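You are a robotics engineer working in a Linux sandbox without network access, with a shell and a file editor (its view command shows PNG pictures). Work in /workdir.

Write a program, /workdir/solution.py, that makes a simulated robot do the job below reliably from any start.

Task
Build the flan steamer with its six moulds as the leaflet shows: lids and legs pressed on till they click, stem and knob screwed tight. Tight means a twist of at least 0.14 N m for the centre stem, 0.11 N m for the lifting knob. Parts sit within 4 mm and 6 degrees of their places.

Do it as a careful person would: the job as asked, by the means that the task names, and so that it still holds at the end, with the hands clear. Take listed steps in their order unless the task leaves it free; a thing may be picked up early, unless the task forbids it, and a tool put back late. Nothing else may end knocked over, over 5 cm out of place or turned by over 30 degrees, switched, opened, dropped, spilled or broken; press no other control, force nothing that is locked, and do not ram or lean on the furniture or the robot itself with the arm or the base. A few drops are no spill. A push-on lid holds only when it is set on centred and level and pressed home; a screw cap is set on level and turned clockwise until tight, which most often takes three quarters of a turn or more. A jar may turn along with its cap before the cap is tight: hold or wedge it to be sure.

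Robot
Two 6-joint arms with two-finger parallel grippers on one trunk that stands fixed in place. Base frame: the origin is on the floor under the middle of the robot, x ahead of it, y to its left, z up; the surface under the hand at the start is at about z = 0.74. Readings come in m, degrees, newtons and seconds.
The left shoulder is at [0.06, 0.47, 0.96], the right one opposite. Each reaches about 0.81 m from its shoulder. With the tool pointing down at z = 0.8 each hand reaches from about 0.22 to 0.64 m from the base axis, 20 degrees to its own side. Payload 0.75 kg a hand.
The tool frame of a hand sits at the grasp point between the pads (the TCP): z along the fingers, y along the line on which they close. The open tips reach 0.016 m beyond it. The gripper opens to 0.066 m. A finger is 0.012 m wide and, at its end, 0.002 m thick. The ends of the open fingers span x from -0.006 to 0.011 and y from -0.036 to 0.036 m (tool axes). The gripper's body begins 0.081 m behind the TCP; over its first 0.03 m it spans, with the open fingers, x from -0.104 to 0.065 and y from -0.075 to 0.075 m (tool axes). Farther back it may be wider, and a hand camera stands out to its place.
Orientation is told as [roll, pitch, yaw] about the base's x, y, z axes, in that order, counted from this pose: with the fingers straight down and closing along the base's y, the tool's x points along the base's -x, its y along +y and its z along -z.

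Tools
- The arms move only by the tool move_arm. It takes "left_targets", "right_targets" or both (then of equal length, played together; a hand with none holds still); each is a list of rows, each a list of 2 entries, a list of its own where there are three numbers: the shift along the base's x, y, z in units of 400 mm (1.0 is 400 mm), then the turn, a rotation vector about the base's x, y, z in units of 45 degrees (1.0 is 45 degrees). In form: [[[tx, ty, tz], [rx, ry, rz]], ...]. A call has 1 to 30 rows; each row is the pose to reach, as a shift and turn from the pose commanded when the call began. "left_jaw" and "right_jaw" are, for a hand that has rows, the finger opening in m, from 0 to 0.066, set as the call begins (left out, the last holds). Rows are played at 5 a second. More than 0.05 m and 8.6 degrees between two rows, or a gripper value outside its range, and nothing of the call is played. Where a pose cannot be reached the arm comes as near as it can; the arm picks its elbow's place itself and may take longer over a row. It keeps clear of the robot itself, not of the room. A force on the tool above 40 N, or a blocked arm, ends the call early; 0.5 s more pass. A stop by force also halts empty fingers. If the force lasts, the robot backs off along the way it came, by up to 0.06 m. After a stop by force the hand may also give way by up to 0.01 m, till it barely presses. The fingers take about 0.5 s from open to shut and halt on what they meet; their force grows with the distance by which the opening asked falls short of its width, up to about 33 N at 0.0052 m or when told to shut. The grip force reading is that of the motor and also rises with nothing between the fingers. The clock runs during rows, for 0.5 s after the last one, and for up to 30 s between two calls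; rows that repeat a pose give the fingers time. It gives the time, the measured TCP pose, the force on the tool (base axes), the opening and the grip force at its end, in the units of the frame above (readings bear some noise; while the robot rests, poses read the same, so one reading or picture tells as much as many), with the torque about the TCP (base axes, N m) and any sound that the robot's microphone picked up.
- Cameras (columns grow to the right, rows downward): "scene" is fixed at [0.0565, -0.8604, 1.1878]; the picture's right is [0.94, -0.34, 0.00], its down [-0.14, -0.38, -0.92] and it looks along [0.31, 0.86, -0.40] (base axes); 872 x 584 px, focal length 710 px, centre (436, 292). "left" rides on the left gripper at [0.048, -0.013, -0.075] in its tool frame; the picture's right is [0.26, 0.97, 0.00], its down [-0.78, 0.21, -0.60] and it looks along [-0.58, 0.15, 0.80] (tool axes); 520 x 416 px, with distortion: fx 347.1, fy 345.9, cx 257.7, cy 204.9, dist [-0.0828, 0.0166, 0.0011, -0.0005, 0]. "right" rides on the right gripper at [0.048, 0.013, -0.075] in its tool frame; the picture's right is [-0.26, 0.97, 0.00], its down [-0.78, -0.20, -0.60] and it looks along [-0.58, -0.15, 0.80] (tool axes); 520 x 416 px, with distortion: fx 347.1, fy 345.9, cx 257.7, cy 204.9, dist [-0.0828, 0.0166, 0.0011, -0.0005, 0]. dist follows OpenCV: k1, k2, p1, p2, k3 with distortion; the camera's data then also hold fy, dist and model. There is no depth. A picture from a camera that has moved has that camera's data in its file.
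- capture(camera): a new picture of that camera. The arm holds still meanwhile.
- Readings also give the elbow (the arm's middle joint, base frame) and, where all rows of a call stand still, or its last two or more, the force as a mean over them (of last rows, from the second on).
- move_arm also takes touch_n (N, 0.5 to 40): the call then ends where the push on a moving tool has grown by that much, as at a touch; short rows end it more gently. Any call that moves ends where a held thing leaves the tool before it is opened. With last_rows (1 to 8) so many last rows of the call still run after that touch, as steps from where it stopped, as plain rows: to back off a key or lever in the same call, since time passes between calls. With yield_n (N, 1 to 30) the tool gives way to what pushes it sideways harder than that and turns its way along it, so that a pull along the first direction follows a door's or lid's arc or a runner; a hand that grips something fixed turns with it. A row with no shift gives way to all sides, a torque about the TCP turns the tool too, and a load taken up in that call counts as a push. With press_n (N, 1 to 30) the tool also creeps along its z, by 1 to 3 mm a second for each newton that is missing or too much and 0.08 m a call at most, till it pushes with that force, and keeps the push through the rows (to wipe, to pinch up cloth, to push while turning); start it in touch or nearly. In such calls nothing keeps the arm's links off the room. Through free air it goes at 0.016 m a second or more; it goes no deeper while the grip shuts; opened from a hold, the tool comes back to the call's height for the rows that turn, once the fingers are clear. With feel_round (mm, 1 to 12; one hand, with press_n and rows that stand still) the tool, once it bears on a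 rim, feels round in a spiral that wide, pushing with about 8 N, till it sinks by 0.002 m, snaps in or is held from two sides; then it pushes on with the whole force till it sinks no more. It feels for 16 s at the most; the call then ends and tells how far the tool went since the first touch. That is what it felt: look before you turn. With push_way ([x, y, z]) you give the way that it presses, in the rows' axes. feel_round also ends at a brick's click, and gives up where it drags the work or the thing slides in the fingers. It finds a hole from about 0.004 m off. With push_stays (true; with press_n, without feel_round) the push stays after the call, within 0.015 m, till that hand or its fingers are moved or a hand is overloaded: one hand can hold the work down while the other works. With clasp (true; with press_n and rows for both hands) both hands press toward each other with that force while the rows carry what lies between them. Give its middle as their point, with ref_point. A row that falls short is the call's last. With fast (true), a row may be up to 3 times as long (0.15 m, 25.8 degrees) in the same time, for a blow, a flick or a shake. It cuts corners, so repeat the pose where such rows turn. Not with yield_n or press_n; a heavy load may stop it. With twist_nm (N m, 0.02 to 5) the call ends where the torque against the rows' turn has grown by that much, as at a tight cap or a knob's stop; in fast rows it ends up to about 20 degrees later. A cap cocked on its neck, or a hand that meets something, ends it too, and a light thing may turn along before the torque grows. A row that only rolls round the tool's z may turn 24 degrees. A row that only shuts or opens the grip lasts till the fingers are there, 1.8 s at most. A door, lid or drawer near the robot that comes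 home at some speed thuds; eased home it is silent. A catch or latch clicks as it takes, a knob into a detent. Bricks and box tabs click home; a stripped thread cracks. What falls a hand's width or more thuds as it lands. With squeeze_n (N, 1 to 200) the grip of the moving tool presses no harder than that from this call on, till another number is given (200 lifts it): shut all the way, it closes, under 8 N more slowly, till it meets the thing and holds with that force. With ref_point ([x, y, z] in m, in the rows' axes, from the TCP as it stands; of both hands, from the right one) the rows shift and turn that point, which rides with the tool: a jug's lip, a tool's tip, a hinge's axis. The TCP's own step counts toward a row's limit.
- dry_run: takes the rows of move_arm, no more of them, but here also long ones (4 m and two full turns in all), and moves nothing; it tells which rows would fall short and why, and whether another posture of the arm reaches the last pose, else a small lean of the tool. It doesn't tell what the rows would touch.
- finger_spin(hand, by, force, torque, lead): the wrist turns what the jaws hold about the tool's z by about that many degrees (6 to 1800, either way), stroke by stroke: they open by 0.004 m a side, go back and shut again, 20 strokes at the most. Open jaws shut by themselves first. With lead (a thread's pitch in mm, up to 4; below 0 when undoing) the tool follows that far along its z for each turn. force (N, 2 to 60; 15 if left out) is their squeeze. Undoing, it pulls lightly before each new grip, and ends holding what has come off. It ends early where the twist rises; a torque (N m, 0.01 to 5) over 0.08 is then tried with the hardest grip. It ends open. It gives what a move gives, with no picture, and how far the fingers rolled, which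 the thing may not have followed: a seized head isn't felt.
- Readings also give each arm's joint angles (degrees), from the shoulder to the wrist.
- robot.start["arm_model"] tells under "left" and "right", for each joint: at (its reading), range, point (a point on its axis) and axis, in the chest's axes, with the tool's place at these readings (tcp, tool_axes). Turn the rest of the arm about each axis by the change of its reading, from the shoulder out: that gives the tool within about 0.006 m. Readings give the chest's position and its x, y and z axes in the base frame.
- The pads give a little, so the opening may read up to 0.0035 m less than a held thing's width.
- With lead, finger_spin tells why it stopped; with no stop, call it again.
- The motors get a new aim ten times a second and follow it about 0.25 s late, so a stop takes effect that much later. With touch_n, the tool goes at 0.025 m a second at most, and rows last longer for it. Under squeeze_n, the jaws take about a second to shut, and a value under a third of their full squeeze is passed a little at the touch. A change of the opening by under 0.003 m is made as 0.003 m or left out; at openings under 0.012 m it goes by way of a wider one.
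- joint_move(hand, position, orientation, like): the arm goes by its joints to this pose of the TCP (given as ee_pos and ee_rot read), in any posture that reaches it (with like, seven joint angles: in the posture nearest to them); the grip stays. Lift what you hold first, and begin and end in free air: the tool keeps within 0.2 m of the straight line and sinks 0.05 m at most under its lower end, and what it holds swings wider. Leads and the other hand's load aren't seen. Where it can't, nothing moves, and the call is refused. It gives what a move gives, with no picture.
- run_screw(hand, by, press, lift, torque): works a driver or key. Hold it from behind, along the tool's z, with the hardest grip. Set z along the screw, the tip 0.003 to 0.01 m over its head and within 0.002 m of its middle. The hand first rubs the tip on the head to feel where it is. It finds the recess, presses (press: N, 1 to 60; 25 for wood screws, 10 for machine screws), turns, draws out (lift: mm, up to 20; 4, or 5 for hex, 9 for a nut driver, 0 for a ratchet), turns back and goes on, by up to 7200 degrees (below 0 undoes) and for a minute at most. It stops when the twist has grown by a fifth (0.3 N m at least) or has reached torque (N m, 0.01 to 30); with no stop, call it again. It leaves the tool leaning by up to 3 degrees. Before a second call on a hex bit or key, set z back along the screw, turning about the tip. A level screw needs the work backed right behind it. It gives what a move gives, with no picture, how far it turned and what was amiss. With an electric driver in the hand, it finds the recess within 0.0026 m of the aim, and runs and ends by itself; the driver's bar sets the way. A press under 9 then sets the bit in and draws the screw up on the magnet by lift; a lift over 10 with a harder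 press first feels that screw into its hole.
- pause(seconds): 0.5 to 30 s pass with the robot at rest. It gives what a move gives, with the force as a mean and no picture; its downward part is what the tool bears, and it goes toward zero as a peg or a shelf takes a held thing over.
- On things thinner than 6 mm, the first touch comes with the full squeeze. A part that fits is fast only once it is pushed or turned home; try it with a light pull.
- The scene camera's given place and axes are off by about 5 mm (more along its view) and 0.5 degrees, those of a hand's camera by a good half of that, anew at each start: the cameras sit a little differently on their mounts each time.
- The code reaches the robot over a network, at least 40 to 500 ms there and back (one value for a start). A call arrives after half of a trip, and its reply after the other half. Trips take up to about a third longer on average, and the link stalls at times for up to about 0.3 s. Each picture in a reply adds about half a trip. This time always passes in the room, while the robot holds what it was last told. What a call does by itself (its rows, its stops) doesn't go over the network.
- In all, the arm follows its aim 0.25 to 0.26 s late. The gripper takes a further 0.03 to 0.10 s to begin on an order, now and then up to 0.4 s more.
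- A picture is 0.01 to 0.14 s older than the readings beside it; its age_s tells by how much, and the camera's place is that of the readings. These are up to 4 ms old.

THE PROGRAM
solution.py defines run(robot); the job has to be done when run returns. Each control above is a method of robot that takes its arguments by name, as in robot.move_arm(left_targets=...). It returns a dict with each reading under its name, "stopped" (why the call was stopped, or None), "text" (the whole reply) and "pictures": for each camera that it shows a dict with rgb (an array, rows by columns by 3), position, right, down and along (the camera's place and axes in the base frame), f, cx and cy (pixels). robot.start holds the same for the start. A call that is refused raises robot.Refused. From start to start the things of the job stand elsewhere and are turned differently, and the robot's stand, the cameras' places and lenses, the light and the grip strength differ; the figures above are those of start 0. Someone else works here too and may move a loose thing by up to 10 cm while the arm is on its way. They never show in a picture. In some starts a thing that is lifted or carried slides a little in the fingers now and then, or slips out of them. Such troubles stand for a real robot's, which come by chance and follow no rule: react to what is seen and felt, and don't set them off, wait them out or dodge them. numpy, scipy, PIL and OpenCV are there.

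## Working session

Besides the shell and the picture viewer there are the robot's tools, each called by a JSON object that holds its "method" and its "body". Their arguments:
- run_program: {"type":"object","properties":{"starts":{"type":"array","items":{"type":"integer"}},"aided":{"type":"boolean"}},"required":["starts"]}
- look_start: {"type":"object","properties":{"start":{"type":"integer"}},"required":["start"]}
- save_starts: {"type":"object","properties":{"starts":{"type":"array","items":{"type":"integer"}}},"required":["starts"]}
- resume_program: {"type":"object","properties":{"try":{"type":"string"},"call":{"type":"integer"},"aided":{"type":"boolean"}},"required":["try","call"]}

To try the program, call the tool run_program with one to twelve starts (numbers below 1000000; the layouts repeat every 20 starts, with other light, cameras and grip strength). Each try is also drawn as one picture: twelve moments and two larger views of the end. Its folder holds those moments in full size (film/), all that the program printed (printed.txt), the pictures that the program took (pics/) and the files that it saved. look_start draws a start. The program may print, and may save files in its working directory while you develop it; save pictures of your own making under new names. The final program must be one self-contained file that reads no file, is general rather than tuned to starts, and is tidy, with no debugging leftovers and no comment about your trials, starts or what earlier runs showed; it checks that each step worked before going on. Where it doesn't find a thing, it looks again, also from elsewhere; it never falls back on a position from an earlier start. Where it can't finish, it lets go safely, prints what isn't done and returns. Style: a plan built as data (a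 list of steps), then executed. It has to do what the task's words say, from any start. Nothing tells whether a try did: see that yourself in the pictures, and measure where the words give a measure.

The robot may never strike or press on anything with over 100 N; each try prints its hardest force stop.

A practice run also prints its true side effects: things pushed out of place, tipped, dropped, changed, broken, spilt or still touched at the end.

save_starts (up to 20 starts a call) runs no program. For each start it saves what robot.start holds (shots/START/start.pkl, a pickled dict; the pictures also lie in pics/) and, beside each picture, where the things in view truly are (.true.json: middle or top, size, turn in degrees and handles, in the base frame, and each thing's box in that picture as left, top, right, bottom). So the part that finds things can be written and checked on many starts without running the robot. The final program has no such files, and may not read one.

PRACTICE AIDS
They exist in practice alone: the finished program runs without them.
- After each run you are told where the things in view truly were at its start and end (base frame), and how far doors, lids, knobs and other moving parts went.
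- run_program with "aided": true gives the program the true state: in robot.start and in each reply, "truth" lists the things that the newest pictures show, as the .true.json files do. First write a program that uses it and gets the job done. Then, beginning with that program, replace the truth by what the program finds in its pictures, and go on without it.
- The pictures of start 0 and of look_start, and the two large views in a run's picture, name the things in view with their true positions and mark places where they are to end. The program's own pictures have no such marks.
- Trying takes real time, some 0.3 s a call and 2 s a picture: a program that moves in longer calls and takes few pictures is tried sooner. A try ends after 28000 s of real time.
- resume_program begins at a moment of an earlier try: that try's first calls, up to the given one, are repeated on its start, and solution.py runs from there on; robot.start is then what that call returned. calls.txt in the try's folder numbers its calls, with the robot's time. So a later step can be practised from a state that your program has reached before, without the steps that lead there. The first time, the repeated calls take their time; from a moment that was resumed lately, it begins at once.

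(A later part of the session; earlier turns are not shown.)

```bash
cd /workdir; ls runs/003_start0 runs/003_start0/pics | head -70 | tr '\n' ' '; head -c 2500 runs/003_start0/printed.txt; echo; head -c 1500 runs/003_start0/calls.txt; python3 -c "
import pickle
L=pickle.load(open('runs/003_start0/log.pkl','rb'))
for i in (9,13,15,23): print(i,L[i]['text'],'\n')
"
```

```text
runs/003_start0: calls.txt film film.png log.pkl pics printed.txt solution.py  runs/003_start0/pics: 000_left.json 000_left.png 000_right.json 000_right.png 000_scene.json 000_scene.png 002_left.json 002_left.png 004_right.json 004_right.png 007_right.json 007_right.png 009_right.json 009_right.png 010_scene.json 010_scene.png 012_right.json 012_right.png 014_right.json 014_right.png 017_right.json 017_right.png 019_right.json 019_right.png 022_right.json 022_right.png 024_right.json 024_right.png 027_right.json 027_right.png 029_right.json 029_right.png 031_right.json 031_right.png 035_right.json 035_right.png 039_right.json 039_right.png 041_right.json 041_right.png 043_left.json 043_left.png 046_left.json 046_left.png 048_left.json 048_left.png left [0.33 0.25 1.  ] [0, 0, 0] -> [0.3294, 0.2483, 0.9986] [0.7, 1.3, -0.2] [5.6, -4.8, 1.9] None [] t 1.9 1.81
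t: 1.9
left_ee_pos: [0.3294, 0.2483, 0.9986]
left_ee_rot: [0.7, 1.3, -0.2]
left_force: [5.6, -4.8, 1.9]
left_moment: [0.13, 0.15, 0.03]
left_grip_width: 0.066
left_gripper_force: 0.0
left_joint angles: [39.3, 0.2, 0.0, 101.7, 0.3, 79.6, 39.0]
left_elbow: [0.1069, 0.4321, 1.2602]
right_ee_pos: [0.3166, -0.1578, 1.0828]
right_ee_rot: [-0.5, 0.5, 0.0]
right_force: [-0.7, 0.1, -0.8]
right_moment: [0.07, -0.03, 0.02]
right_grip_width: 0.066
right_gripper_force: 0.0
right_joint angles: [50.5, 9.6, 0.0, 73.4, 0.0, 97.7, 50.5]
right_elbow: [0.129, -0.3861, 1.2459]
left joints allow a turn about the tool's z of: [210.0, -130.0]
chest position: [0.0001, 0.0, 0.9599]
chest axes: [[1.0, 0.0, 0.0], [0.0, 1.0, 0.0], [0.0, 0.0, 1.0]] dict_keys(['stopped', 'text', 't', 'left_ee_pos', 'left_ee_rot', 'left_force', 'left_moment', 'left_grip_width', 'left_gripper_force', 'left_joint angles', 'left_elbow', 'right_ee_pos', 'right_ee_rot', 'right_force', 'right_moment', 'right_grip_width', 'right_gripper_force', 'right_joint angles', 'right_elbow', "left joints allow a turn about the tool's z of", 'chest position', 'chest axes', 'truth', 'pictures'])
taken dict_keys(['stopped', 'text', 'taken', 'truth', 'pictures']) 0.9945316314697266
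right [ 0.42 -0.04  0.92] [0, 0, 0] -> [0.4161, -0.0422, 0.9199] [-0.5, 0.4, 0.0] [-10.1, -12.0, -2.4] None [] t 4.6 2.43
right [ 0.42 -0.04  0.85] [0, 0, 0] -> [0.4174, -0.0403, 0.8542] [-0.1, 0.1, 0.0] [1.3, 2.8, 2.7] None [] t 6.3 1.23
right [ 0.42 -0.04  0.81] [0, 0, 0] -> [0.4171, -0.0411, 0.8137] [-0.2, 0.1, 0.0] [0.5, 2.9, 2.2] None [] t 7.8 0.93
right [ 0.42 -0.04  0.85] [0, 0, 50] -> [0.4127, -0.0473, 0.8241] [0.4, 3.2, 49.8] [-1.1, -0.8, -4.3] None [] t 10.7 2.02
right [ 0.42 -0.04  0.85] [0, 0, 100] -> [0.4149, -0.0461, 0.832] [2.5, 1.6, 99.6] [-2.2, -3.6, -2.7] None [] t 13.2 2.02
right [0.5  0.04 1.  ] [0, -20, 0] -> [0.4595, -0.003, 0.9224] [-4.3, -9.0, 49.3] [-5.0, -5.9, -0.6] None [] t 15.7 2.45
right [ 0.5 -0.1  1. ] [0, -20, 0] -> [0.4587, -0.1391, 0.9123] [-4.1, -8.0, 49.1] [7.9, 6.0, 0.0] None [] t 17.9 1.85
right [ 0.48 -0.1   0.9 ] [0, -20, 0] -> [0.4409, -0.1408, 0.8338] [-4.3, -10.2, 49.1] [1.8, 1.2, 3.0] None [] t 20.0 1.61
right [0.48 0.04 0.9 ] [0, -20, 0] -> [0.4388, -0.0045, 0.8254] [-4.3, -9.5, 49.2] [-8.0, -10.7, 0.2] None [] t 22.1 1.58
right [ 0.45 -0.26  0.95] [0, 0, 0] -> [0.4089, -0.299, 0.8707] [11.1,
1 1.9 s move_arm
2 2.1 s capture
3 4.6 s move_arm
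4 4.8 s capture
5 6.3 s move_arm
6 6.5 s capture
7 7.8 s move_arm
8 8.0 s capture
9 8.4 s capture
10 10.7 s move_arm
11 10.9 s capture
12 13.2 s move_arm
13 13.4 s capture
14 15.7 s move_arm
15 15.9 s capture
16 17.9 s move_arm
17 18.2 s capture
18 20.0 s move_arm
19 20.3 s capture
20 22.1 s move_arm
21 22.4 s capture
22 25.4 s move_arm
23 25.7 s capture
24 27.2 s move_arm
25 27.4 s capture
26 28.7 s move_arm
27 28.9 s capture
28 31.5 s move_arm
29 33.2 s move_arm
30 33.5 s capture
31 35.2 s move_arm
32 36.7 s move_arm
33 37.0 s capture
34 38.5 s move_arm
35 38.9 s capture
36 41.1 s move_arm
37 41.4 s capture
38 42.8 s move_arm
39 43.0 s capture
40 44.3 s move_arm
41 44.6 s capture
9 t: 10.7
left_ee_pos: [0.3295, 0.2502, 0.9978]
left_ee_rot: [0.6, 1.2, 0.0]
left_force: [3.7, -2.8, 0.4]
left_moment: [0.08, 0.09, 0.01]
left_grip_width: 0.066
left_gripper_force: 0.0
left_joint angles: [39.0, -0.1, 0.0, 102.1, 0.3, 79.3, 38.9]
left_elbow: [0.106, 0.433, 1.2601]
right_ee_pos: [0.4127, -0.0473, 0.8241]
right_ee_rot: [0.4, 3.2, 49.8]
right_force: [-1.1, -0.8, -4.3]
right_moment: [0.16, -0.1, -0.02]
right_grip_width: 0.066
right_gripper_force: 0.0
right_joint angles: [50.0, 51.4, 0.0, 53.4, 0.4, 78.4, 0.1]
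right_elbow: [0.235, -0.262, 1.1012]
right joints allow a turn about the tool's z of: [170.0, -170.0]
chest position: [0.0001, 0.0, 0.9599]
chest axes: [[1.0, 0.0, 0.0], [0.0, 1.0, 0.0], [0.0, 0.0, 1.0]] 

13 t: 15.7
left_ee_pos: [0.3292, 0.2505, 0.9981]
left_ee_rot: [0.6, 1.2, 0.0]
left_force: [3.0, -2.3, -0.5]
left_moment: [0.11, 0.06, 0.02]
left_grip_width: 0.066
left_gripper_force: 0.2
left_joint angles: [39.0, -0.2, 0.0, 102.2, 0.3, 79.3, 38.9]
left_elbow: [0.1048, 0.433, 1.26]
right_ee_pos: [0.4595, -0.003, 0.9224]
right_ee_rot: [-4.3, -9.0, 49.3]
right_force: [-5.0, -5.9, -0.6]
right_moment: [0.09, -0.02, 0.04]
right_grip_width: 0.066
right_gripper_force: 0.1
right_joint angles: [50.9, 60.6, 0.0, 17.2, -4.5, 93.3, 1.3]
right_elbow: [0.243, -0.2439, 1.0549]
right hand out of reach, approached as far as the arm can: row 7 (row 7: the arm is stretched; short by 0.004 m and 2.0 degrees)
right joints allow a turn about the tool's z of: [170.0, -170.0]
chest position: [0.0001, 0.0, 0.9599]
chest axes: [[1.0, 0.0, 0.0], [0.0, 1.0, 0.0], [0.0, 0.0, 1.0]] 

15 t: 17.9
left_ee_pos: [0.3292, 0.2506, 0.9983]
left_ee_rot: [0.5, 1.1, 0.0]
left_force: [2.9, -2.0, -0.4]
left_moment: [0.1, 0.05, 0.01]
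left_grip_width: 0.066
left_gripper_force: 0.0
left_joint angles: [39.0, -0.2, 0.0, 102.2, 0.3, 79.3, 38.9]
left_elbow: [0.1048, 0.433, 1.26]
right_ee_pos: [0.4587, -0.1391, 0.9123]
right_ee_rot: [-4.1, -8.0, 49.1]
right_force: [7.9, 6.0, 0.0]
right_moment: [-0.1, 0.13, -0.02]
right_grip_width: 0.066
right_gripper_force: 0.1
right_joint angles: [40.8, 29.5, 0.0, 76.3, -3.2, 65.7, -6.9]
right_elbow: [0.2109, -0.3391, 1.1918]
right joints allow a turn about the tool's z of: [180.0, -160.0]
chest position: [0.0001, 0.0, 0.9599]
chest axes: [[1.0, 0.0, 0.0], [0.0, 1.0, 0.0], [0.0, 0.0, 1.0]] 

23 t: 27.2
left_ee_pos: [0.3294, 0.2506, 0.9989]
left_ee_rot: [0.4, 1.0, 0.0]
left_force: [2.0, -1.7, -0.1]
left_moment: [0.02, 0.05, 0.0]
left_grip_width: 0.066
left_gripper_force: 0.0
left_joint angles: [39.0, -0.4, 0.0, 102.3, 0.4, 79.2, 38.9]
left_elbow: [0.1051, 0.434, 1.2601]
right_ee_pos: [0.4095, -0.2993, 0.7958]
right_ee_rot: [10.6, 2.8, 47.8]
right_force: [2.7, 1.2, 1.2]
right_moment: [-0.11, 0.13, 0.02]
right_grip_width: 0.066
right_gripper_force: 0.1
right_joint angles: [21.8, 28.0, 0.0, 105.1, 10.1, 54.6, -32.3]
right_elbow: [0.24, -0.3981, 1.1969]
right joints allow a turn about the tool's z of: [200.0, -140.0]
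chest position: [0.0001, 0.0, 0.9599]
chest axes: [[1.0, 0.0, 0.0], [0.0, 1.0, 0.0], [0.0, 0.0, 1.0]] 
```

```bash
cd /workdir; cat > mont.py <<'EOF'
import sys,cv2,numpy as np,os
def mont(ims,out,cols=3,scale=1.0,labels=None):
    L=[]
    for i,im in enumerate(ims):
        lab=labels[i] if labels else None
        if isinstance(im,str):
            lab=lab or os.path.basename(im); im=cv2.imread(im)
        im=cv2.resize(im,None,fx=scale,fy=scale,interpolation=cv2.INTER_CUBIC if scale>1 else cv2.INTER_AREA)
        if lab: cv2.putText(im,lab,(4,im.shape[0]-6),cv2.FONT_HERSHEY_SIMPLEX,0.5,(0,255,255),1)
        L.append(im)
    h=max(i.shape[0] for i in L);w=max(i.shape[1] for i in L)
    cols=min(cols,len(L));rows=(len(L)+cols-1)//cols
    M=np.zeros((rows*h,cols*w,3),np.uint8)
    for i,im in enumerate(L): M[i//cols*h:i//cols*h+im.shape[0],i%cols*w:i%cols*w+im.shape[1]]=im
    cv2.imwrite(out,M)
if __name__=='__main__':
    mont(sys.argv[4:],sys.argv[1],int(sys.argv[2]),float(sys.argv[3]))
EOF
P=runs/003_start0/pics; python3 mont.py tmp/m.png 3 1 $P/002_left.png $P/004_right.png $P/007_right.png $P/009_right.png $P/012_right.png $P/014_right.png $P/027_right.png $P/035_right.png $P/039_right.png $P/043_left.png $P/046_left.png $P/048_left.png
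python3 -c "
import pickle,json,numpy as np
for i in range(20):
    d=pickle.load(open(f'shots/{i}/start.pkl','rb'))
    T=json.load(open(f'shots/{i}/pics/000_scene.true.json'))['things']
    b=T[0]['centre']
    sl=np.array(d['arm_model']['left']['point'][1])+d['chest position'];sr=np.array(d['arm_model']['right']['point'][1])+d['chest position']
    print(i,sl,sr,'dL %.3f dR %.3f'%(np.hypot(*(b-sl)[:2]),np.hypot(*(b-sr)[:2])),'maxmould %.3f'%max(np.hypot(*(t['centre']-sl)[:2]) for t in T if t['name']=='pudding mould'),[ (round(p['f']),p['rgb'].shape[1],p['dist'][0]) for p in (d['pictures']['left'],d['pictures']['right'])])
"
```

```text
0 [0.0601 0.47   0.9599] [ 0.0601 -0.47    0.9599] dL 0.626 dR 0.563 maxmould 0.596 [(347, 520, np.float64(-0.0828)), (347, 520, np.float64(-0.0828))]
1 [0.0602 0.4701 0.96  ] [ 0.0602 -0.4699  0.96  ] dL 0.653 dR 0.636 maxmould 0.591 [(347, 520, np.float64(-0.0828)), (347, 520, np.float64(-0.0828))]
2 [0.06   0.4697 0.96  ] [ 0.06   -0.4703  0.96  ] dL 0.737 dR 0.611 maxmould 0.737 [(347, 520, np.float64(-0.0828)), (347, 520, np.float64(-0.0828))]
3 [0.06 0.47 0.96] [ 0.06 -0.47  0.96] dL 0.740 dR 0.557 maxmould 0.691 [(347, 520, np.float64(-0.0828)), (347, 520, np.float64(-0.0828))]
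4 [0.0601 0.4699 0.96  ] [ 0.0601 -0.4701  0.96  ] dL 0.632 dR 0.644 maxmould 0.699 [(347, 520, np.float64(-0.0828)), (347, 520, np.float64(-0.0828))]
5 [0.0601 0.4701 0.96  ] [ 0.0601 -0.4699  0.96  ] dL 0.697 dR 0.601 maxmould 0.588 [(347, 520, np.float64(-0.0828)), (347, 520, np.float64(-0.0828))]
6 [0.06   0.4703 0.96  ] [ 0.06   -0.4697  0.96  ] dL 0.669 dR 0.669 maxmould 0.697 [(347, 520, np.float64(-0.0828)), (347, 520, np.float64(-0.0828))]
7 [0.06   0.4698 0.9601] [ 0.06   -0.4702  0.9601] dL 0.623 dR 0.594 maxmould 0.521 [(347, 520, np.float64(-0.0828)), (347, 520, np.float64(-0.0828))]
8 [0.06   0.4702 0.9597] [ 0.06   -0.4698  0.9597] dL 0.591 dR 0.725 maxmould 0.618 [(347, 520, np.float64(-0.0828)), (347, 520, np.float64(-0.0828))]
9 [0.06   0.4699 0.96  ] [ 0.06   -0.4701  0.96  ] dL 0.632 dR 0.590 maxmould 0.698 [(347, 520, np.float64(-0.0828)), (347, 520, np.float64(-0.0828))]
10 [0.0601 0.4702 0.96  ] [ 0.0601 -0.4698  0.96  ] dL 0.630 dR 0.570 maxmould 0.546 [(347, 520, np.float64(-0.0828)), (347, 520, np.float64(-0.0828))]
11 [0.06   0.4701 0.9601] [ 0.06   -0.4699  0.9601] dL 0.655 dR 0.639 maxmould 0.593 [(347, 520, np.float64(-0.0828)), (347, 520, np.float64(-0.0828))]
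12 [0.0601 0.47   0.9601] [ 0.0601 -0.47    0.9601] dL 0.645 dR 0.532 maxmould 0.590 [(347, 520, np.float64(-0.0828)), (347, 520, np.float64(-0.0828))]
13 [0.0598 0.4699 0.96  ] [ 0.0598 -0.4701  0.96  ] dL 0.667 dR 0.601 maxmould 0.573 [(347, 520, np.float64(-0.0828)), (347, 520, np.float64(-0.0828))]
14 [0.0601 0.47   0.9601] [ 0.0601 -0.47    0.9601] dL 0.656 dR 0.607 maxmould 0.689 [(347, 520, np.float64(-0.0828)), (347, 520, np.float64(-0.0828))]
15 [0.0599 0.4701 0.96  ] [ 0.0599 -0.4699  0.96  ] dL 0.672 dR 0.625 maxmould 0.562 [(347, 520, np.float64(-0.0828)), (347, 520, np.float64(-0.0828))]
16 [0.0599 0.4699 0.9598] [ 0.0599 -0.4701  0.9598] dL 0.718 dR 0.646 maxmould 0.631 [(347, 520, np.float64(-0.0828)), (347, 520, np.float64(-0.0828))]
17 [0.0599 0.4699 0.9599] [ 0.0599 -0.4701  0.9599] dL 0.613 dR 0.688 maxmould 0.650 [(347, 520, np.float64(-0.0828)), (347, 520, np.float64(-0.0828))]
18 [0.06   0.4701 0.96  ] [ 0.06   -0.4699  0.96  ] dL 0.652 dR 0.747 maxmould 0.740 [(347, 520, np.float64(-0.0828)), (347, 520, np.float64(-0.0828))]
19 [0.06   0.4698 0.96  ] [ 0.06   -0.4702  0.96  ] dL 0.674 dR 0.560 maxmould 0.606 [(347, 520, np.float64(-0.0828)), (347, 520, np.float64(-0.0828))]
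```

View /workdir/tmp/m.png

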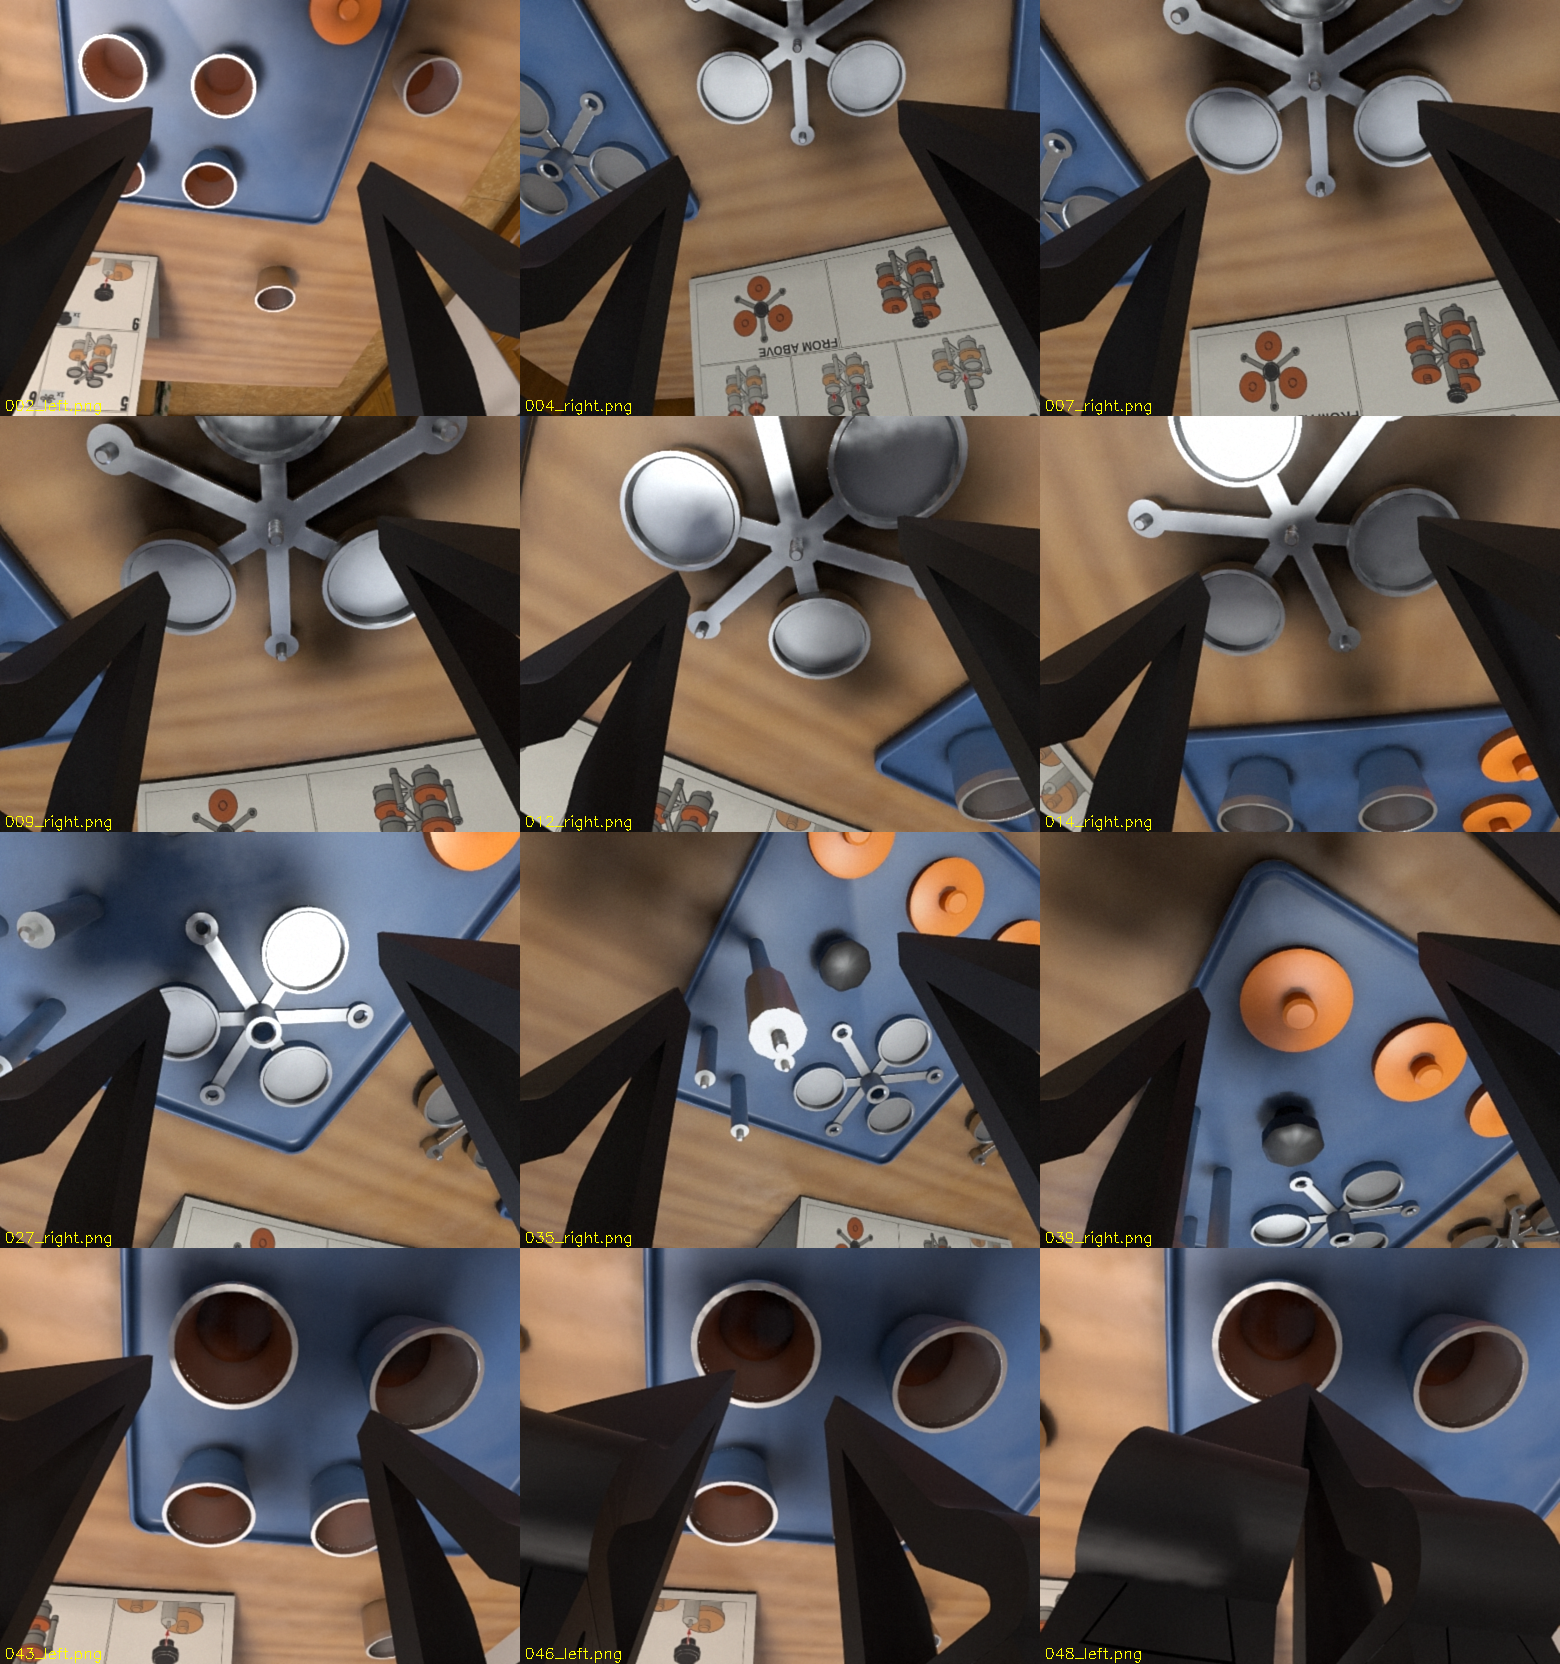

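```bash
cd /workdir
cat > kin.py <<'EOF'
import numpy as np, pickle, time
from scipy.spatial.transform import Rotation as Rot
DOWN=np.diag([-1.,1,-1])
SIDE={'left':-1,'right':1}
def rx(a):c,s=np.cos(a),np.sin(a);return np.array([[1,0,0],[0,c,-s],[0,s,c]])
def ry(a):c,s=np.cos(a),np.sin(a);return np.array([[c,0,s],[0,1,0],[-s,0,c]])
def rz(a):c,s=np.cos(a),np.sin(a);return np.array([[c,-s,0],[s,c,0],[0,0,1]])
UP=np.array([0.05955,0,0.3]);FORE=0.3;HAND=0.1997
def shoulder(h): return np.array([0.06,-0.47*SIDE[h],0.96])
def fk(h,q,full=False):
    R=rz(q[0]);p=shoulder(h);ax=[R[:,2],R[:,1]];pt=[p,p]
    R=R@ry(q[1]);p=p+R@UP;ax.append(R[:,1]);pt.append(p)
    R=R@ry(q[2]-np.pi/2);p=p+R[:,0]*FORE;ax.append(R[:,0]);pt.append(p)
    R=R@rx(q[3]);ax.append(R[:,1]);pt.append(p)
    R=R@ry(q[4]);ax.append(R[:,0]);pt.append(p)
    R=R@rx(q[5]);p=p+R[:,0]*HAND;R=R@ry(np.pi/2)
    if not full: return p,R
    ax=np.array(ax);J=np.vstack([np.cross(ax,p-np.array(pt)).T,ax.T])
    return p,R,J
def ik(h,p,R):
    w=p-R[:,2]*HAND-shoulder(h);q0=np.arctan2(w[1],w[0]);r=np.hypot(w[0],w[1]);d=np.linalg.norm(w);L=np.linalg.norm(UP);b=np.arctan2(UP[0],UP[2])
    if d>L+FORE: return None
    bend=np.arccos((d*d-L*L-FORE**2)/(2*L*FORE))
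    q1=np.arctan2(r,w[2])-np.arctan2(FORE*np.sin(bend),L+FORE*np.cos(bend))-b;q2=bend+b
    M=(rz(q0)@ry(q1+q2-np.pi/2)).T@R@ry(-np.pi/2)
    return np.array([q0,q1,q2,np.arctan2(M[1,0],-M[2,0]),np.arccos(M[0,0]),np.arctan2(M[0,1],M[0,2])])
def read_pose(r,h): return np.array(r[h+'_ee_pos']),Rot.from_euler('xyz',r[h+'_ee_rot'],degrees=True).as_matrix()@DOWN
def read_q(r,h):
    q=np.radians(np.delete(r[h+'_joint angles'],2));q[[0,3,5]]*=SIDE[h];return q
def rpy(R): return Rot.from_matrix(R@DOWN.T).as_euler('xyz',degrees=True)
def tool(yaw,lean): return rz(np.radians(yaw))@ry(-np.radians(lean))@DOWN
EOF
python3 -c "
from kin import *
np.set_printoptions(precision=2,suppress=True,linewidth=150)
L=[r for r in pickle.load(open('runs/003_start0/log.pkl','rb')) if 't' in r]
for r in L[::3]:
  for h in SIDE:
    p,R=read_pose(r,h);q=read_q(r,h);p2,R2=fk(h,q)
    print(h,(p-p2)*1000,Rot.from_matrix(R@R2.T).as_rotvec(degrees=True),np.degrees(ik(h,p,R)-q))
"
cat > exp.py <<'EOF'
def run(robot):
    log=[];cmd={}
    def rec(h,r,tag):
        r={k:v for k,v in r.items() if k not in('pictures','truth')}
        log.append((h,tag,cmd[h].copy(),r))
        if 'reach' in r['text'] or r['stopped']: print(tag,r['text'][-400:])
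    def goq(h,q,tag,hold=0):
        p0,R0=fk(h,cmd[h]);p1,R1=fk(h,q)
        n=int(max(1,np.ceil(np.linalg.norm(p1-p0)/0.03),np.ceil(np.degrees(abs(q-cmd[h]).max())/4)))
        rows=[]
        for k in range(1,n+1):
            p,R=fk(h,cmd[h]+(q-cmd[h])*k/n)
            rows.append([list((p-p0)/0.4),list(Rot.from_matrix(R@R0.T).as_rotvec(degrees=True)/45)])
        rows+=[rows[-1]]*hold
        r=robot.move_arm(**{h+'_targets':rows});cmd[h]=q.copy();rec(h,r,tag)
    for h,p,yaw,lean in (('right',[0.33,-0.05,0.90],57,10),('left',[0.40,0.3,0.9],-25,0)):
        R=tool(yaw,lean);p=np.array(p)
        r=robot.joint_move(hand=h,position=list(p),orientation=list(rpy(R)));cmd[h]=ik(h,p,R);rec(h,r,'jm')
        print(r['text'][-300:])
        for k in range(3): rec(h,robot.pause(seconds=1),'pause')
        for k in range(3): goq(h,cmd[h],'zero')
        q0=cmd[h].copy()
        for a in list(np.arange(1,9)*0.4)+list(3.2-np.arange(1,15)*0.4)+[0,0,0,2,2,2,0,0]:
            goq(h,q0+np.radians(a)*np.array([1,1,-1,1,1,1]),'s%.1f'%a)
        for k in range(3): rec(h,robot.pause(seconds=5),'pause5')
    pickle.dump(log,open('log.pkl','wb'))
EOF
cat kin.py exp.py > solution.py
```

```text
left [0.04 0.1  0.3 ] [-0.02 -0.05  0.03] [ 0.01 -0.05 -0.    0.02 -0.   -0.03]
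right [-0.42  0.41  0.06] [0.04 0.05 0.  ] [ 0.05  0.01 -0.03  0.07  0.02  0.06]
left [0.45 0.06 0.31] [-0.11 -0.05  0.14] [ 0.09 -0.03 -0.03 -0.06 -0.05 -0.04]
right [-0.37 -0.15 -0.52] [-0.12  0.04  0.  ] [ 0.04  0.05 -0.   -0.05  0.07  0.05]
left [-0.15 -0.07 -0.09] [0.01 0.   0.03] [-0.03 -0.    0.02  0.01 -0.01 -0.06]
right [-0.24 -0.08  0.31] [-0.04 -0.03 -0.03] [ 0.03 -0.19  0.32 -0.06 -0.12  0.06]
left [ 0.11 -0.11 -0.19] [-0.03 -0.02  0.04] [ 0.    0.02  0.02 -0.01 -0.06 -0.03]
right [-0.28  0.64  0.34] [ 0.03 -0.06  0.03] [ 0.07  0.01 -0.09 -0.03  0.02  0.05]
left [0.46 0.05 0.11] [ 0.01 -0.1   0.02] [ 0.01  0.01 -0.03  0.08 -0.05 -0.02]
right [0.27 0.42 0.33] [ 0.08 -0.14  0.02] [ 0.03 -0.07  0.03  0.05 -0.12 -0.05]
left [ 0.07 -0.22  0.01] [ 0.01 -0.    0.02] [-0.03  0.04 -0.05  0.01  0.02 -0.05]
right [-0.16 -0.03 -0.28] [-0.01  0.06 -0.11] [-0.02  0.03  0.04  0.01 -0.02  0.09]
left [-0.05 -0.33  0.2 ] [-0.   -0.13  0.04] [-0.08 -0.04  0.03  0.1  -0.08 -0.17]
right [-0.26  0.18 -0.26] [ 0.06 -0.01 -0.02] [-0.    0.03  0.07  0.15 -0.1  -0.13]
```

{"method": "run_program", "body": {"starts": [0], "aided": true}}

```text
start 0: the program ran to its end; ended at 112 s after 80 calls; force stops 0; side effects: none; picture: runs/004_start0/film.png
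truly, at the start (base frame, m): steamer base middle [0.423, -0.04, 0.753], turned -102.0 degrees; pudding mould middle [0.644, 0.351, 0.761], turned 42.0 degrees; pudding mould middle [0.475, 0.245, 0.765], turned -90.0 degrees; pudding mould middle [0.475, 0.155, 0.765], turned -90.0 degrees; pudding mould middle [0.342, 0.427, 0.761], turned 44.0 degrees; pudding mould middle [0.375, 0.245, 0.765], turned -90.0 degrees; pudding mould middle [0.375, 0.155, 0.765], turned -90.0 degrees; steamer shelf middle [0.453, -0.261, 0.756], turned -90.0 degrees; mould lid middle [0.298, 0.337, 0.755], turned -13.0 degrees; mould lid middle [0.273, 0.245, 0.755], turned -90.0 degrees; mould lid middle [0.273, 0.153, 0.755], turned -90.0 degrees; mould lid middle [0.286, -0.22, 0.755], turned -90.0 degrees; mould lid middle [0.287, -0.312, 0.755], turned -90.0 degrees; mould lid middle [0.287, -0.404, 0.755], turned -90.0 degrees; shelf leg middle [0.509, -0.379, 0.782], turned -90.0 degrees; shelf leg middle [0.475, -0.423, 0.782], turned -90.0 degrees
truly, at the end (base frame, m): steamer base middle [0.423, -0.04, 0.753], turned -102.0 degrees; pudding mould middle [0.644, 0.351, 0.761], turned 42.0 degrees; pudding mould middle [0.475, 0.245, 0.765], turned -90.0 degrees; pudding mould middle [0.475, 0.155, 0.765], turned -90.0 degrees; pudding mould middle [0.342, 0.427, 0.761], turned 44.0 degrees; pudding mould middle [0.375, 0.245, 0.765], turned -90.0 degrees; pudding mould middle [0.375, 0.155, 0.765], turned -90.0 degrees; steamer shelf middle [0.453, -0.261, 0.756], turned -90.0 degrees; mould lid middle [0.298, 0.337, 0.755], turned -13.0 degrees; mould lid middle [0.273, 0.245, 0.755], turned -90.0 degrees; mould lid middle [0.273, 0.153, 0.755], turned -90.0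 degrees; mould lid middle [0.286, -0.22, 0.755], turned -90.0 degrees; mould lid middle [0.287, -0.312, 0.755], turned -90.0 degrees; mould lid middle [0.287, -0.404, 0.755], turned -90.0 degrees; shelf leg middle [0.509, -0.379, 0.782], turned -90.0 degrees; shelf leg middle [0.475, -0.423, 0.782], turned -90.0 degrees
 [0.9, 1.9, 3.6]
right_moment: [-0.15, 0.1, -0.02]
right_grip_width: 0.066
right_gripper_force: 0.1
right_joint angles: [57.1, 26.2, 0.0, 84.8, 0.1, 59.7, 0.3]
right_elbow: [0.1609, -0.3139, 1.2031]
chest position: [0.0001, 0.0, 0.9599]
chest axes: [[1.0, 0.0, 0.0], [0.0, 1.0, 0.0], [0.0, 0.0, 1.0]]
[2.0, 2.4, -1.2]
right_moment: [-0.02, 0.06, -0.04]
right_grip_width: 0.066
right_gripper_force: 0.1
right_joint angles: [57.3, 27.8, 0.0, 85.2, -0.1, 59.4, 0.6]
right_elbow: [0.164, -0.3078, 1.198]
chest position: [0.0001, 0.0, 0.9599]
chest axes: [[1.0, 0.0, 0.0], [0.0, 1.0, 0.0], [0.0, 0.0, 1.0]]
```

```bash
cd /workdir; cat > a1.py <<'EOF'
from kin import *
import sys
np.set_printoptions(precision=2,suppress=True,linewidth=190,formatter={'float':lambda x:'%5.2f'%x})
L=pickle.load(open(sys.argv[1]+'/log.pkl','rb'))
for h,tag,c,r in L:
    if tag=='jm': q0=c
    q=ik(h,*read_pose(r,h));J=fk(h,q,True)[2]
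    tau=J.T@np.r_[r[h+'_force'],r[h+'_moment']]
    print(h[0],'%6s %5.1f'%(tag,r['t']),'q',np.degrees(q-q0),'c-q',np.degrees(c-q),'tau',tau)
EOF
python3 a1.py runs/004_start0 | awk 'NR<=47 || NR%3==0'
```

```text
r     jm   1.6 q [-0.22  0.34 -0.25  0.10  0.62  0.03] c-q [ 0.22 -0.34  0.25 -0.10 -0.62 -0.03] tau [ 0.12 -1.74 -1.58  0.06 -0.35  0.02]
r  pause   3.4 q [-0.20  0.49 -0.26  0.10  0.57  0.05] c-q [ 0.20 -0.49  0.26 -0.10 -0.57 -0.05] tau [-0.13 -1.34 -1.01 -0.10 -0.10 -0.01]
r  pause   5.1 q [-0.19  0.47 -0.11  0.12  0.45 -0.05] c-q [ 0.19 -0.47  0.11 -0.12 -0.45  0.05] tau [-0.07 -1.56 -1.04 -0.04 -0.03 -0.02]
r  pause   6.8 q [-0.18  0.51 -0.10  0.12  0.48 -0.04] c-q [ 0.18 -0.51  0.10 -0.12 -0.48  0.04] tau [-0.19 -0.67 -0.41 -0.07  0.05 -0.00]
r   zero   7.8 q [-0.18  0.50 -0.04  0.12  0.44 -0.04] c-q [ 0.18 -0.50  0.04 -0.12 -0.44  0.04] tau [-0.70 -0.98 -0.34 -0.24  0.21  0.00]
r   zero   8.7 q [-0.17  0.51  0.01  0.12  0.38 -0.03] c-q [ 0.17 -0.51 -0.01 -0.12 -0.38  0.03] tau [-0.15 -0.79 -0.44 -0.07  0.06  0.01]
r   zero   9.7 q [-0.17  0.51  0.01  0.12  0.38 -0.03] c-q [ 0.17 -0.51 -0.01 -0.12 -0.38  0.03] tau [ 0.00 -0.66 -0.32  0.01  0.11  0.01]
r   s0.4  10.6 q [ 0.33  0.79  0.02  0.15  0.39  0.45] c-q [ 0.07 -0.39 -0.42  0.25  0.01 -0.05] tau [-0.16 -0.61  0.95 -0.09  0.85  0.00]
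r   s0.8  11.6 q [ 0.67  1.05  0.04  0.56  0.70  0.58] c-q [ 0.13 -0.25 -0.84  0.24  0.10  0.22] tau [ 0.49  1.10  2.95  0.08  1.57 -0.06]
r   s1.2  12.6 q [ 1.07  1.60 -0.57  1.01  1.23  1.26] c-q [ 0.13 -0.40 -0.63  0.19 -0.03 -0.06] tau [ 0.21  0.94  2.75 -0.03  1.53 -0.07]
r   s1.6  13.5 q [ 1.45  1.73 -0.62  1.54  1.24  1.26] c-q [ 0.15 -0.13 -0.98  0.06  0.36  0.34] tau [-0.49 -0.31  1.31 -0.30  1.13 -0.05]
r   s2.0  14.5 q [ 1.82  2.34 -1.22  1.90  1.80  1.97] c-q [ 0.18 -0.34 -0.78  0.10  0.20  0.03] tau [ 0.13  0.82  2.65 -0.03  1.52 -0.03]
r   s2.4  15.4 q [ 2.24  2.73 -1.72  2.32  2.47  2.21] c-q [ 0.16 -0.33 -0.68  0.08 -0.07  0.19] tau [ 0.60  1.02  2.87  0.06  1.58 -0.07]
r   s2.8  16.4 q [ 2.59  3.27 -2.26  2.76  2.93  2.37] c-q [ 0.21 -0.47 -0.54  0.04 -0.13  0.43] tau [ 0.20  0.90  3.03 -0.11  1.79 -0.09]
r   s3.2  17.5 q [ 2.97  3.43 -2.41  3.25  3.06  2.93] c-q [ 0.23 -0.23 -0.79 -0.05  0.14  0.27] tau [-0.43  0.09  1.45 -0.25  1.09 -0.02]
r   s2.8  18.4 q [ 2.99  3.52 -2.43  3.03  3.02  2.95] c-q [-0.19 -0.72 -0.37 -0.23 -0.22 -0.15] tau [ 0.50  0.92  2.85  0.14  1.65  0.02]
r   s2.4  19.5 q [ 2.71  3.49 -2.32  2.37  2.47  2.86] c-q [-0.31 -1.09 -0.08  0.03 -0.07 -0.46] tau [ 0.12 -0.99 -1.78  0.14 -0.80  0.02]
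r   s2.0  20.5 q [ 2.13  3.52 -2.16  2.32  2.31  2.40] c-q [-0.13 -1.52  0.16 -0.32 -0.31 -0.40] tau [ 0.09 -1.14 -2.36  0.13 -1.20  0.02]
r   s1.6  21.4 q [ 1.73  3.54 -1.52  1.99  1.70  1.64] c-q [-0.13 -1.94 -0.08 -0.39 -0.10 -0.04] tau [ 0.18 -0.52 -2.52  0.19 -1.55  0.06]
r   s1.2  22.4 q [ 1.36  3.52 -1.40  1.45  1.43  1.53] c-q [-0.16 -2.32  0.20 -0.25 -0.23 -0.33] tau [ 0.03 -0.13 -2.40  0.13 -1.59  0.05]
r   s0.8  23.4 q [ 0.97  3.28 -0.90  1.12  1.10  0.70] c-q [-0.17 -2.48  0.10 -0.32 -0.30  0.10] tau [ 0.14 -0.11 -2.31  0.15 -1.52  0.05]
r   s0.4  24.4 q [ 0.49  2.97 -0.44  0.72  0.46  0.43] c-q [-0.09 -2.57  0.04 -0.32 -0.06 -0.03] tau [ 0.28  0.10 -2.28  0.18 -1.66  0.01]
r   s0.0  25.3 q [ 0.10  2.54 -0.15  0.30  0.20  0.24] c-q [-0.10 -2.54  0.15 -0.30 -0.20 -0.24] tau [ 0.14 -0.10 -2.77  0.13 -1.87  0.03]
r  s-0.4  26.4 q [-0.24  2.23  0.07 -0.03  0.10 -0.42] c-q [-0.16 -2.63  0.33 -0.37 -0.50  0.02] tau [ 0.22  0.14 -2.38  0.12 -1.75 -0.00]
r  s-0.8  27.4 q [-0.75  1.65  0.73 -0.40 -0.58 -0.83] c-q [-0.05 -2.45  0.07 -0.40 -0.22  0.03] tau [ 0.04 -0.15 -2.68  0.05 -1.75  0.01]
r  s-1.2  28.4 q [-1.09  1.37  0.87 -0.91 -0.76 -0.99] c-q [-0.11 -2.57  0.33 -0.29 -0.44 -0.21] tau [-0.12  0.22 -2.30  0.01 -1.68  0.04]
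r  s-1.6  29.4 q [-1.49  0.88  1.63 -1.45 -1.66 -1.58] c-q [-0.11 -2.48 -0.03 -0.15  0.06 -0.02] tau [ 0.46  0.07 -2.44  0.22 -1.67  0.06]
r  s-2.0  30.5 q [-1.88  0.64  1.65 -1.72 -1.65 -1.81] c-q [-0.12 -2.64  0.35 -0.28 -0.35 -0.19] tau [-0.06  0.26 -2.28  0.05 -1.70  0.04]
r  s-2.4  31.5 q [-2.27 -0.02  2.45 -2.12 -2.43 -2.45] c-q [-0.13 -2.38 -0.05 -0.28  0.03  0.05] tau [ 0.24 -0.07 -2.54  0.16 -1.63  0.09]
r   s0.0  32.4 q [-0.18  0.30  0.78 -0.18 -0.28 -0.18] c-q [ 0.18 -0.30 -0.78  0.18  0.28  0.18] tau [ 0.51  1.11  3.07  0.08  1.69 -0.06]
r   s0.0  33.4 q [-0.18  0.34  0.72  0.04 -0.26 -0.20] c-q [ 0.18 -0.34 -0.72 -0.04  0.26  0.20] tau [-0.14  0.42  2.18 -0.12  1.33 -0.03]
r   s0.0  34.4 q [-0.18  0.31  0.75  0.04 -0.36 -0.19] c-q [ 0.18 -0.31 -0.75 -0.04  0.36  0.19] tau [ 0.06  0.57  2.43 -0.10  1.46 -0.06]
r   s2.0  35.4 q [ 1.90  2.25 -1.14  1.70  1.82  1.85] c-q [ 0.10 -0.25 -0.86  0.30  0.18  0.15] tau [-0.10  1.05  2.99 -0.17  1.66 -0.07]
r   s2.0  36.3 q [ 1.95  2.35 -1.32  1.68  1.99  2.01] c-q [ 0.05 -0.35 -0.68  0.32  0.01 -0.01] tau [-0.47  0.73  2.50 -0.27  1.43 -0.02]
r   s2.0  37.2 q [ 1.96  2.37 -1.39  1.68  2.04  2.03] c-q [ 0.04 -0.37 -0.61  0.32 -0.04 -0.03] tau [-0.16  0.39  2.32 -0.15  1.44 -0.06]
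r   s0.0  38.2 q [ 0.26  2.39 -0.33  0.06  0.34  0.43] c-q [-0.26 -2.39  0.33 -0.06 -0.34 -0.43] tau [ 0.23 -0.41 -2.58  0.16 -1.58  0.04]
r   s0.0  39.2 q [ 0.13  2.34 -0.15  0.08  0.31  0.28] c-q [-0.13 -2.34  0.15 -0.08 -0.31 -0.28] tau [-0.15 -0.40 -2.58  0.02 -1.60  0.06]
r pause5  44.9 q [ 0.11  2.22 -0.01 -0.03  0.29  0.33] c-q [-0.11 -2.22  0.01  0.03 -0.29 -0.33] tau [ 0.12  0.19 -1.37  0.14 -1.00  0.06]
r pause5  50.7 q [ 0.07  2.07  0.12 -0.03  0.22  0.28] c-q [-0.07 -2.07 -0.12  0.03 -0.22 -0.28] tau [ 0.18  0.26 -1.08  0.10 -0.82  0.03]
r pause5  56.4 q [ 0.04  1.96  0.12 -0.02  0.22  0.26] c-q [-0.04 -1.96 -0.12  0.02 -0.22 -0.26] tau [-0.05  0.34 -0.78  0.02 -0.67  0.00]
l     jm  58.1 q [-0.28  2.03 -0.27  0.02  0.44 -0.49] c-q [ 0.28 -2.03  0.27 -0.02 -0.44  0.49] tau [-0.18  0.18 -2.21 -0.13 -1.40 -0.04]
l  pause  59.8 q [-0.28  1.99 -0.08  0.14  0.29 -0.45] c-q [ 0.28 -1.99  0.08 -0.14 -0.29  0.45] tau [ 0.05  0.13 -1.83 -0.09 -1.12 -0.07]
l  pause  61.5 q [-0.27  1.95 -0.01  0.14  0.27 -0.44] c-q [ 0.27 -1.95  0.01 -0.14 -0.27  0.44] tau [-0.06  0.07 -1.54 -0.10 -0.92 -0.05]
l  pause  63.3 q [-0.25  1.91  0.02  0.14  0.27 -0.42] c-q [ 0.25 -1.91 -0.02 -0.14 -0.27  0.42] tau [-0.43  0.31 -1.29 -0.23 -0.91  0.00]
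l   zero  64.2 q [-0.24  1.90  0.04  0.14  0.27 -0.40] c-q [ 0.24 -1.90 -0.04 -0.14 -0.27  0.40] tau [-0.21 -0.24 -1.98 -0.18 -1.10 -0.05]
l   zero  65.2 q [-0.20  1.85  0.07  0.15  0.29 -0.37] c-q [ 0.20 -1.85 -0.07 -0.15 -0.29  0.37] tau [-0.10  0.17 -1.54 -0.14 -1.00 -0.06]
l   zero  66.2 q [-0.21  1.82  0.09  0.15  0.30 -0.38] c-q [ 0.21 -1.82 -0.09 -0.15 -0.30  0.38] tau [-0.02  0.27 -1.27 -0.10 -0.89 -0.06]
l   s0.4  67.1 q [ 0.22  1.81  0.08  0.16  0.31  0.05] c-q [ 0.18 -1.41 -0.48  0.24  0.09  0.35] tau [-0.26  0.11 -0.97 -0.19 -0.55 -0.03]
l   s1.6  69.9 q [ 1.43  1.89 -0.92  1.48  1.43  1.25] c-q [ 0.17 -0.29 -0.68  0.12  0.17  0.35] tau [ 0.11  0.41  2.02 -0.06  0.97 -0.03]
l   s2.8  72.9 q [ 2.72  2.83 -1.85  2.48  2.36  2.62] c-q [ 0.08 -0.03 -0.95  0.32  0.44  0.18] tau [-0.29  0.70  2.45 -0.24  1.12 -0.04]
l   s2.4  75.9 q [ 2.62  3.58 -2.54  2.59  2.70  2.49] c-q [-0.22 -1.18  0.14 -0.19 -0.30 -0.09] tau [ 0.27 -0.79 -2.18  0.31 -0.93  0.04]
l   s1.2  78.8 q [ 1.37  3.32 -1.39  1.49  1.47  1.39] c-q [-0.17 -2.12  0.19 -0.29 -0.27 -0.19] tau [ 0.08  0.00 -2.03  0.16 -1.18  0.05]
l   s0.0  81.6 q [ 0.15  2.01 -0.03  0.28  0.23  0.12] c-q [-0.15 -2.01  0.03 -0.28 -0.23 -0.12] tau [-0.25 -0.12 -1.95 -0.02 -1.08  0.05]
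l  s-1.2  84.4 q [-1.04  0.79  1.25 -1.09 -1.29 -1.10] c-q [-0.16 -1.99 -0.05 -0.11  0.09 -0.10] tau [ 0.06  0.08 -2.29  0.08 -1.39  0.04]
l  s-2.4  87.3 q [-2.17 -0.52  2.33 -2.30 -2.16 -2.10] c-q [-0.23 -1.88  0.07 -0.10 -0.24 -0.30] tau [ 0.31  0.20 -1.97  0.14 -1.20  0.00]
l   s0.0  90.2 q [-0.13  0.19  0.73 -0.25 -0.33 -0.11] c-q [ 0.13 -0.19 -0.73  0.25  0.33  0.11] tau [-0.06  0.56  1.92 -0.12  0.83 -0.07]
l   s2.0  93.0 q [ 1.73  2.23 -1.32  2.08  1.77  1.80] c-q [ 0.27 -0.23 -0.68 -0.08  0.23  0.20] tau [-0.17  0.51  1.76 -0.15  0.77 -0.00]
l pause5 100.6 q [ 0.04  1.96  0.08  0.05  0.06  0.11] c-q [-0.04 -1.96 -0.08 -0.05 -0.06 -0.11] tau [ 0.13  0.07 -1.70  0.12 -1.03  0.02]
```

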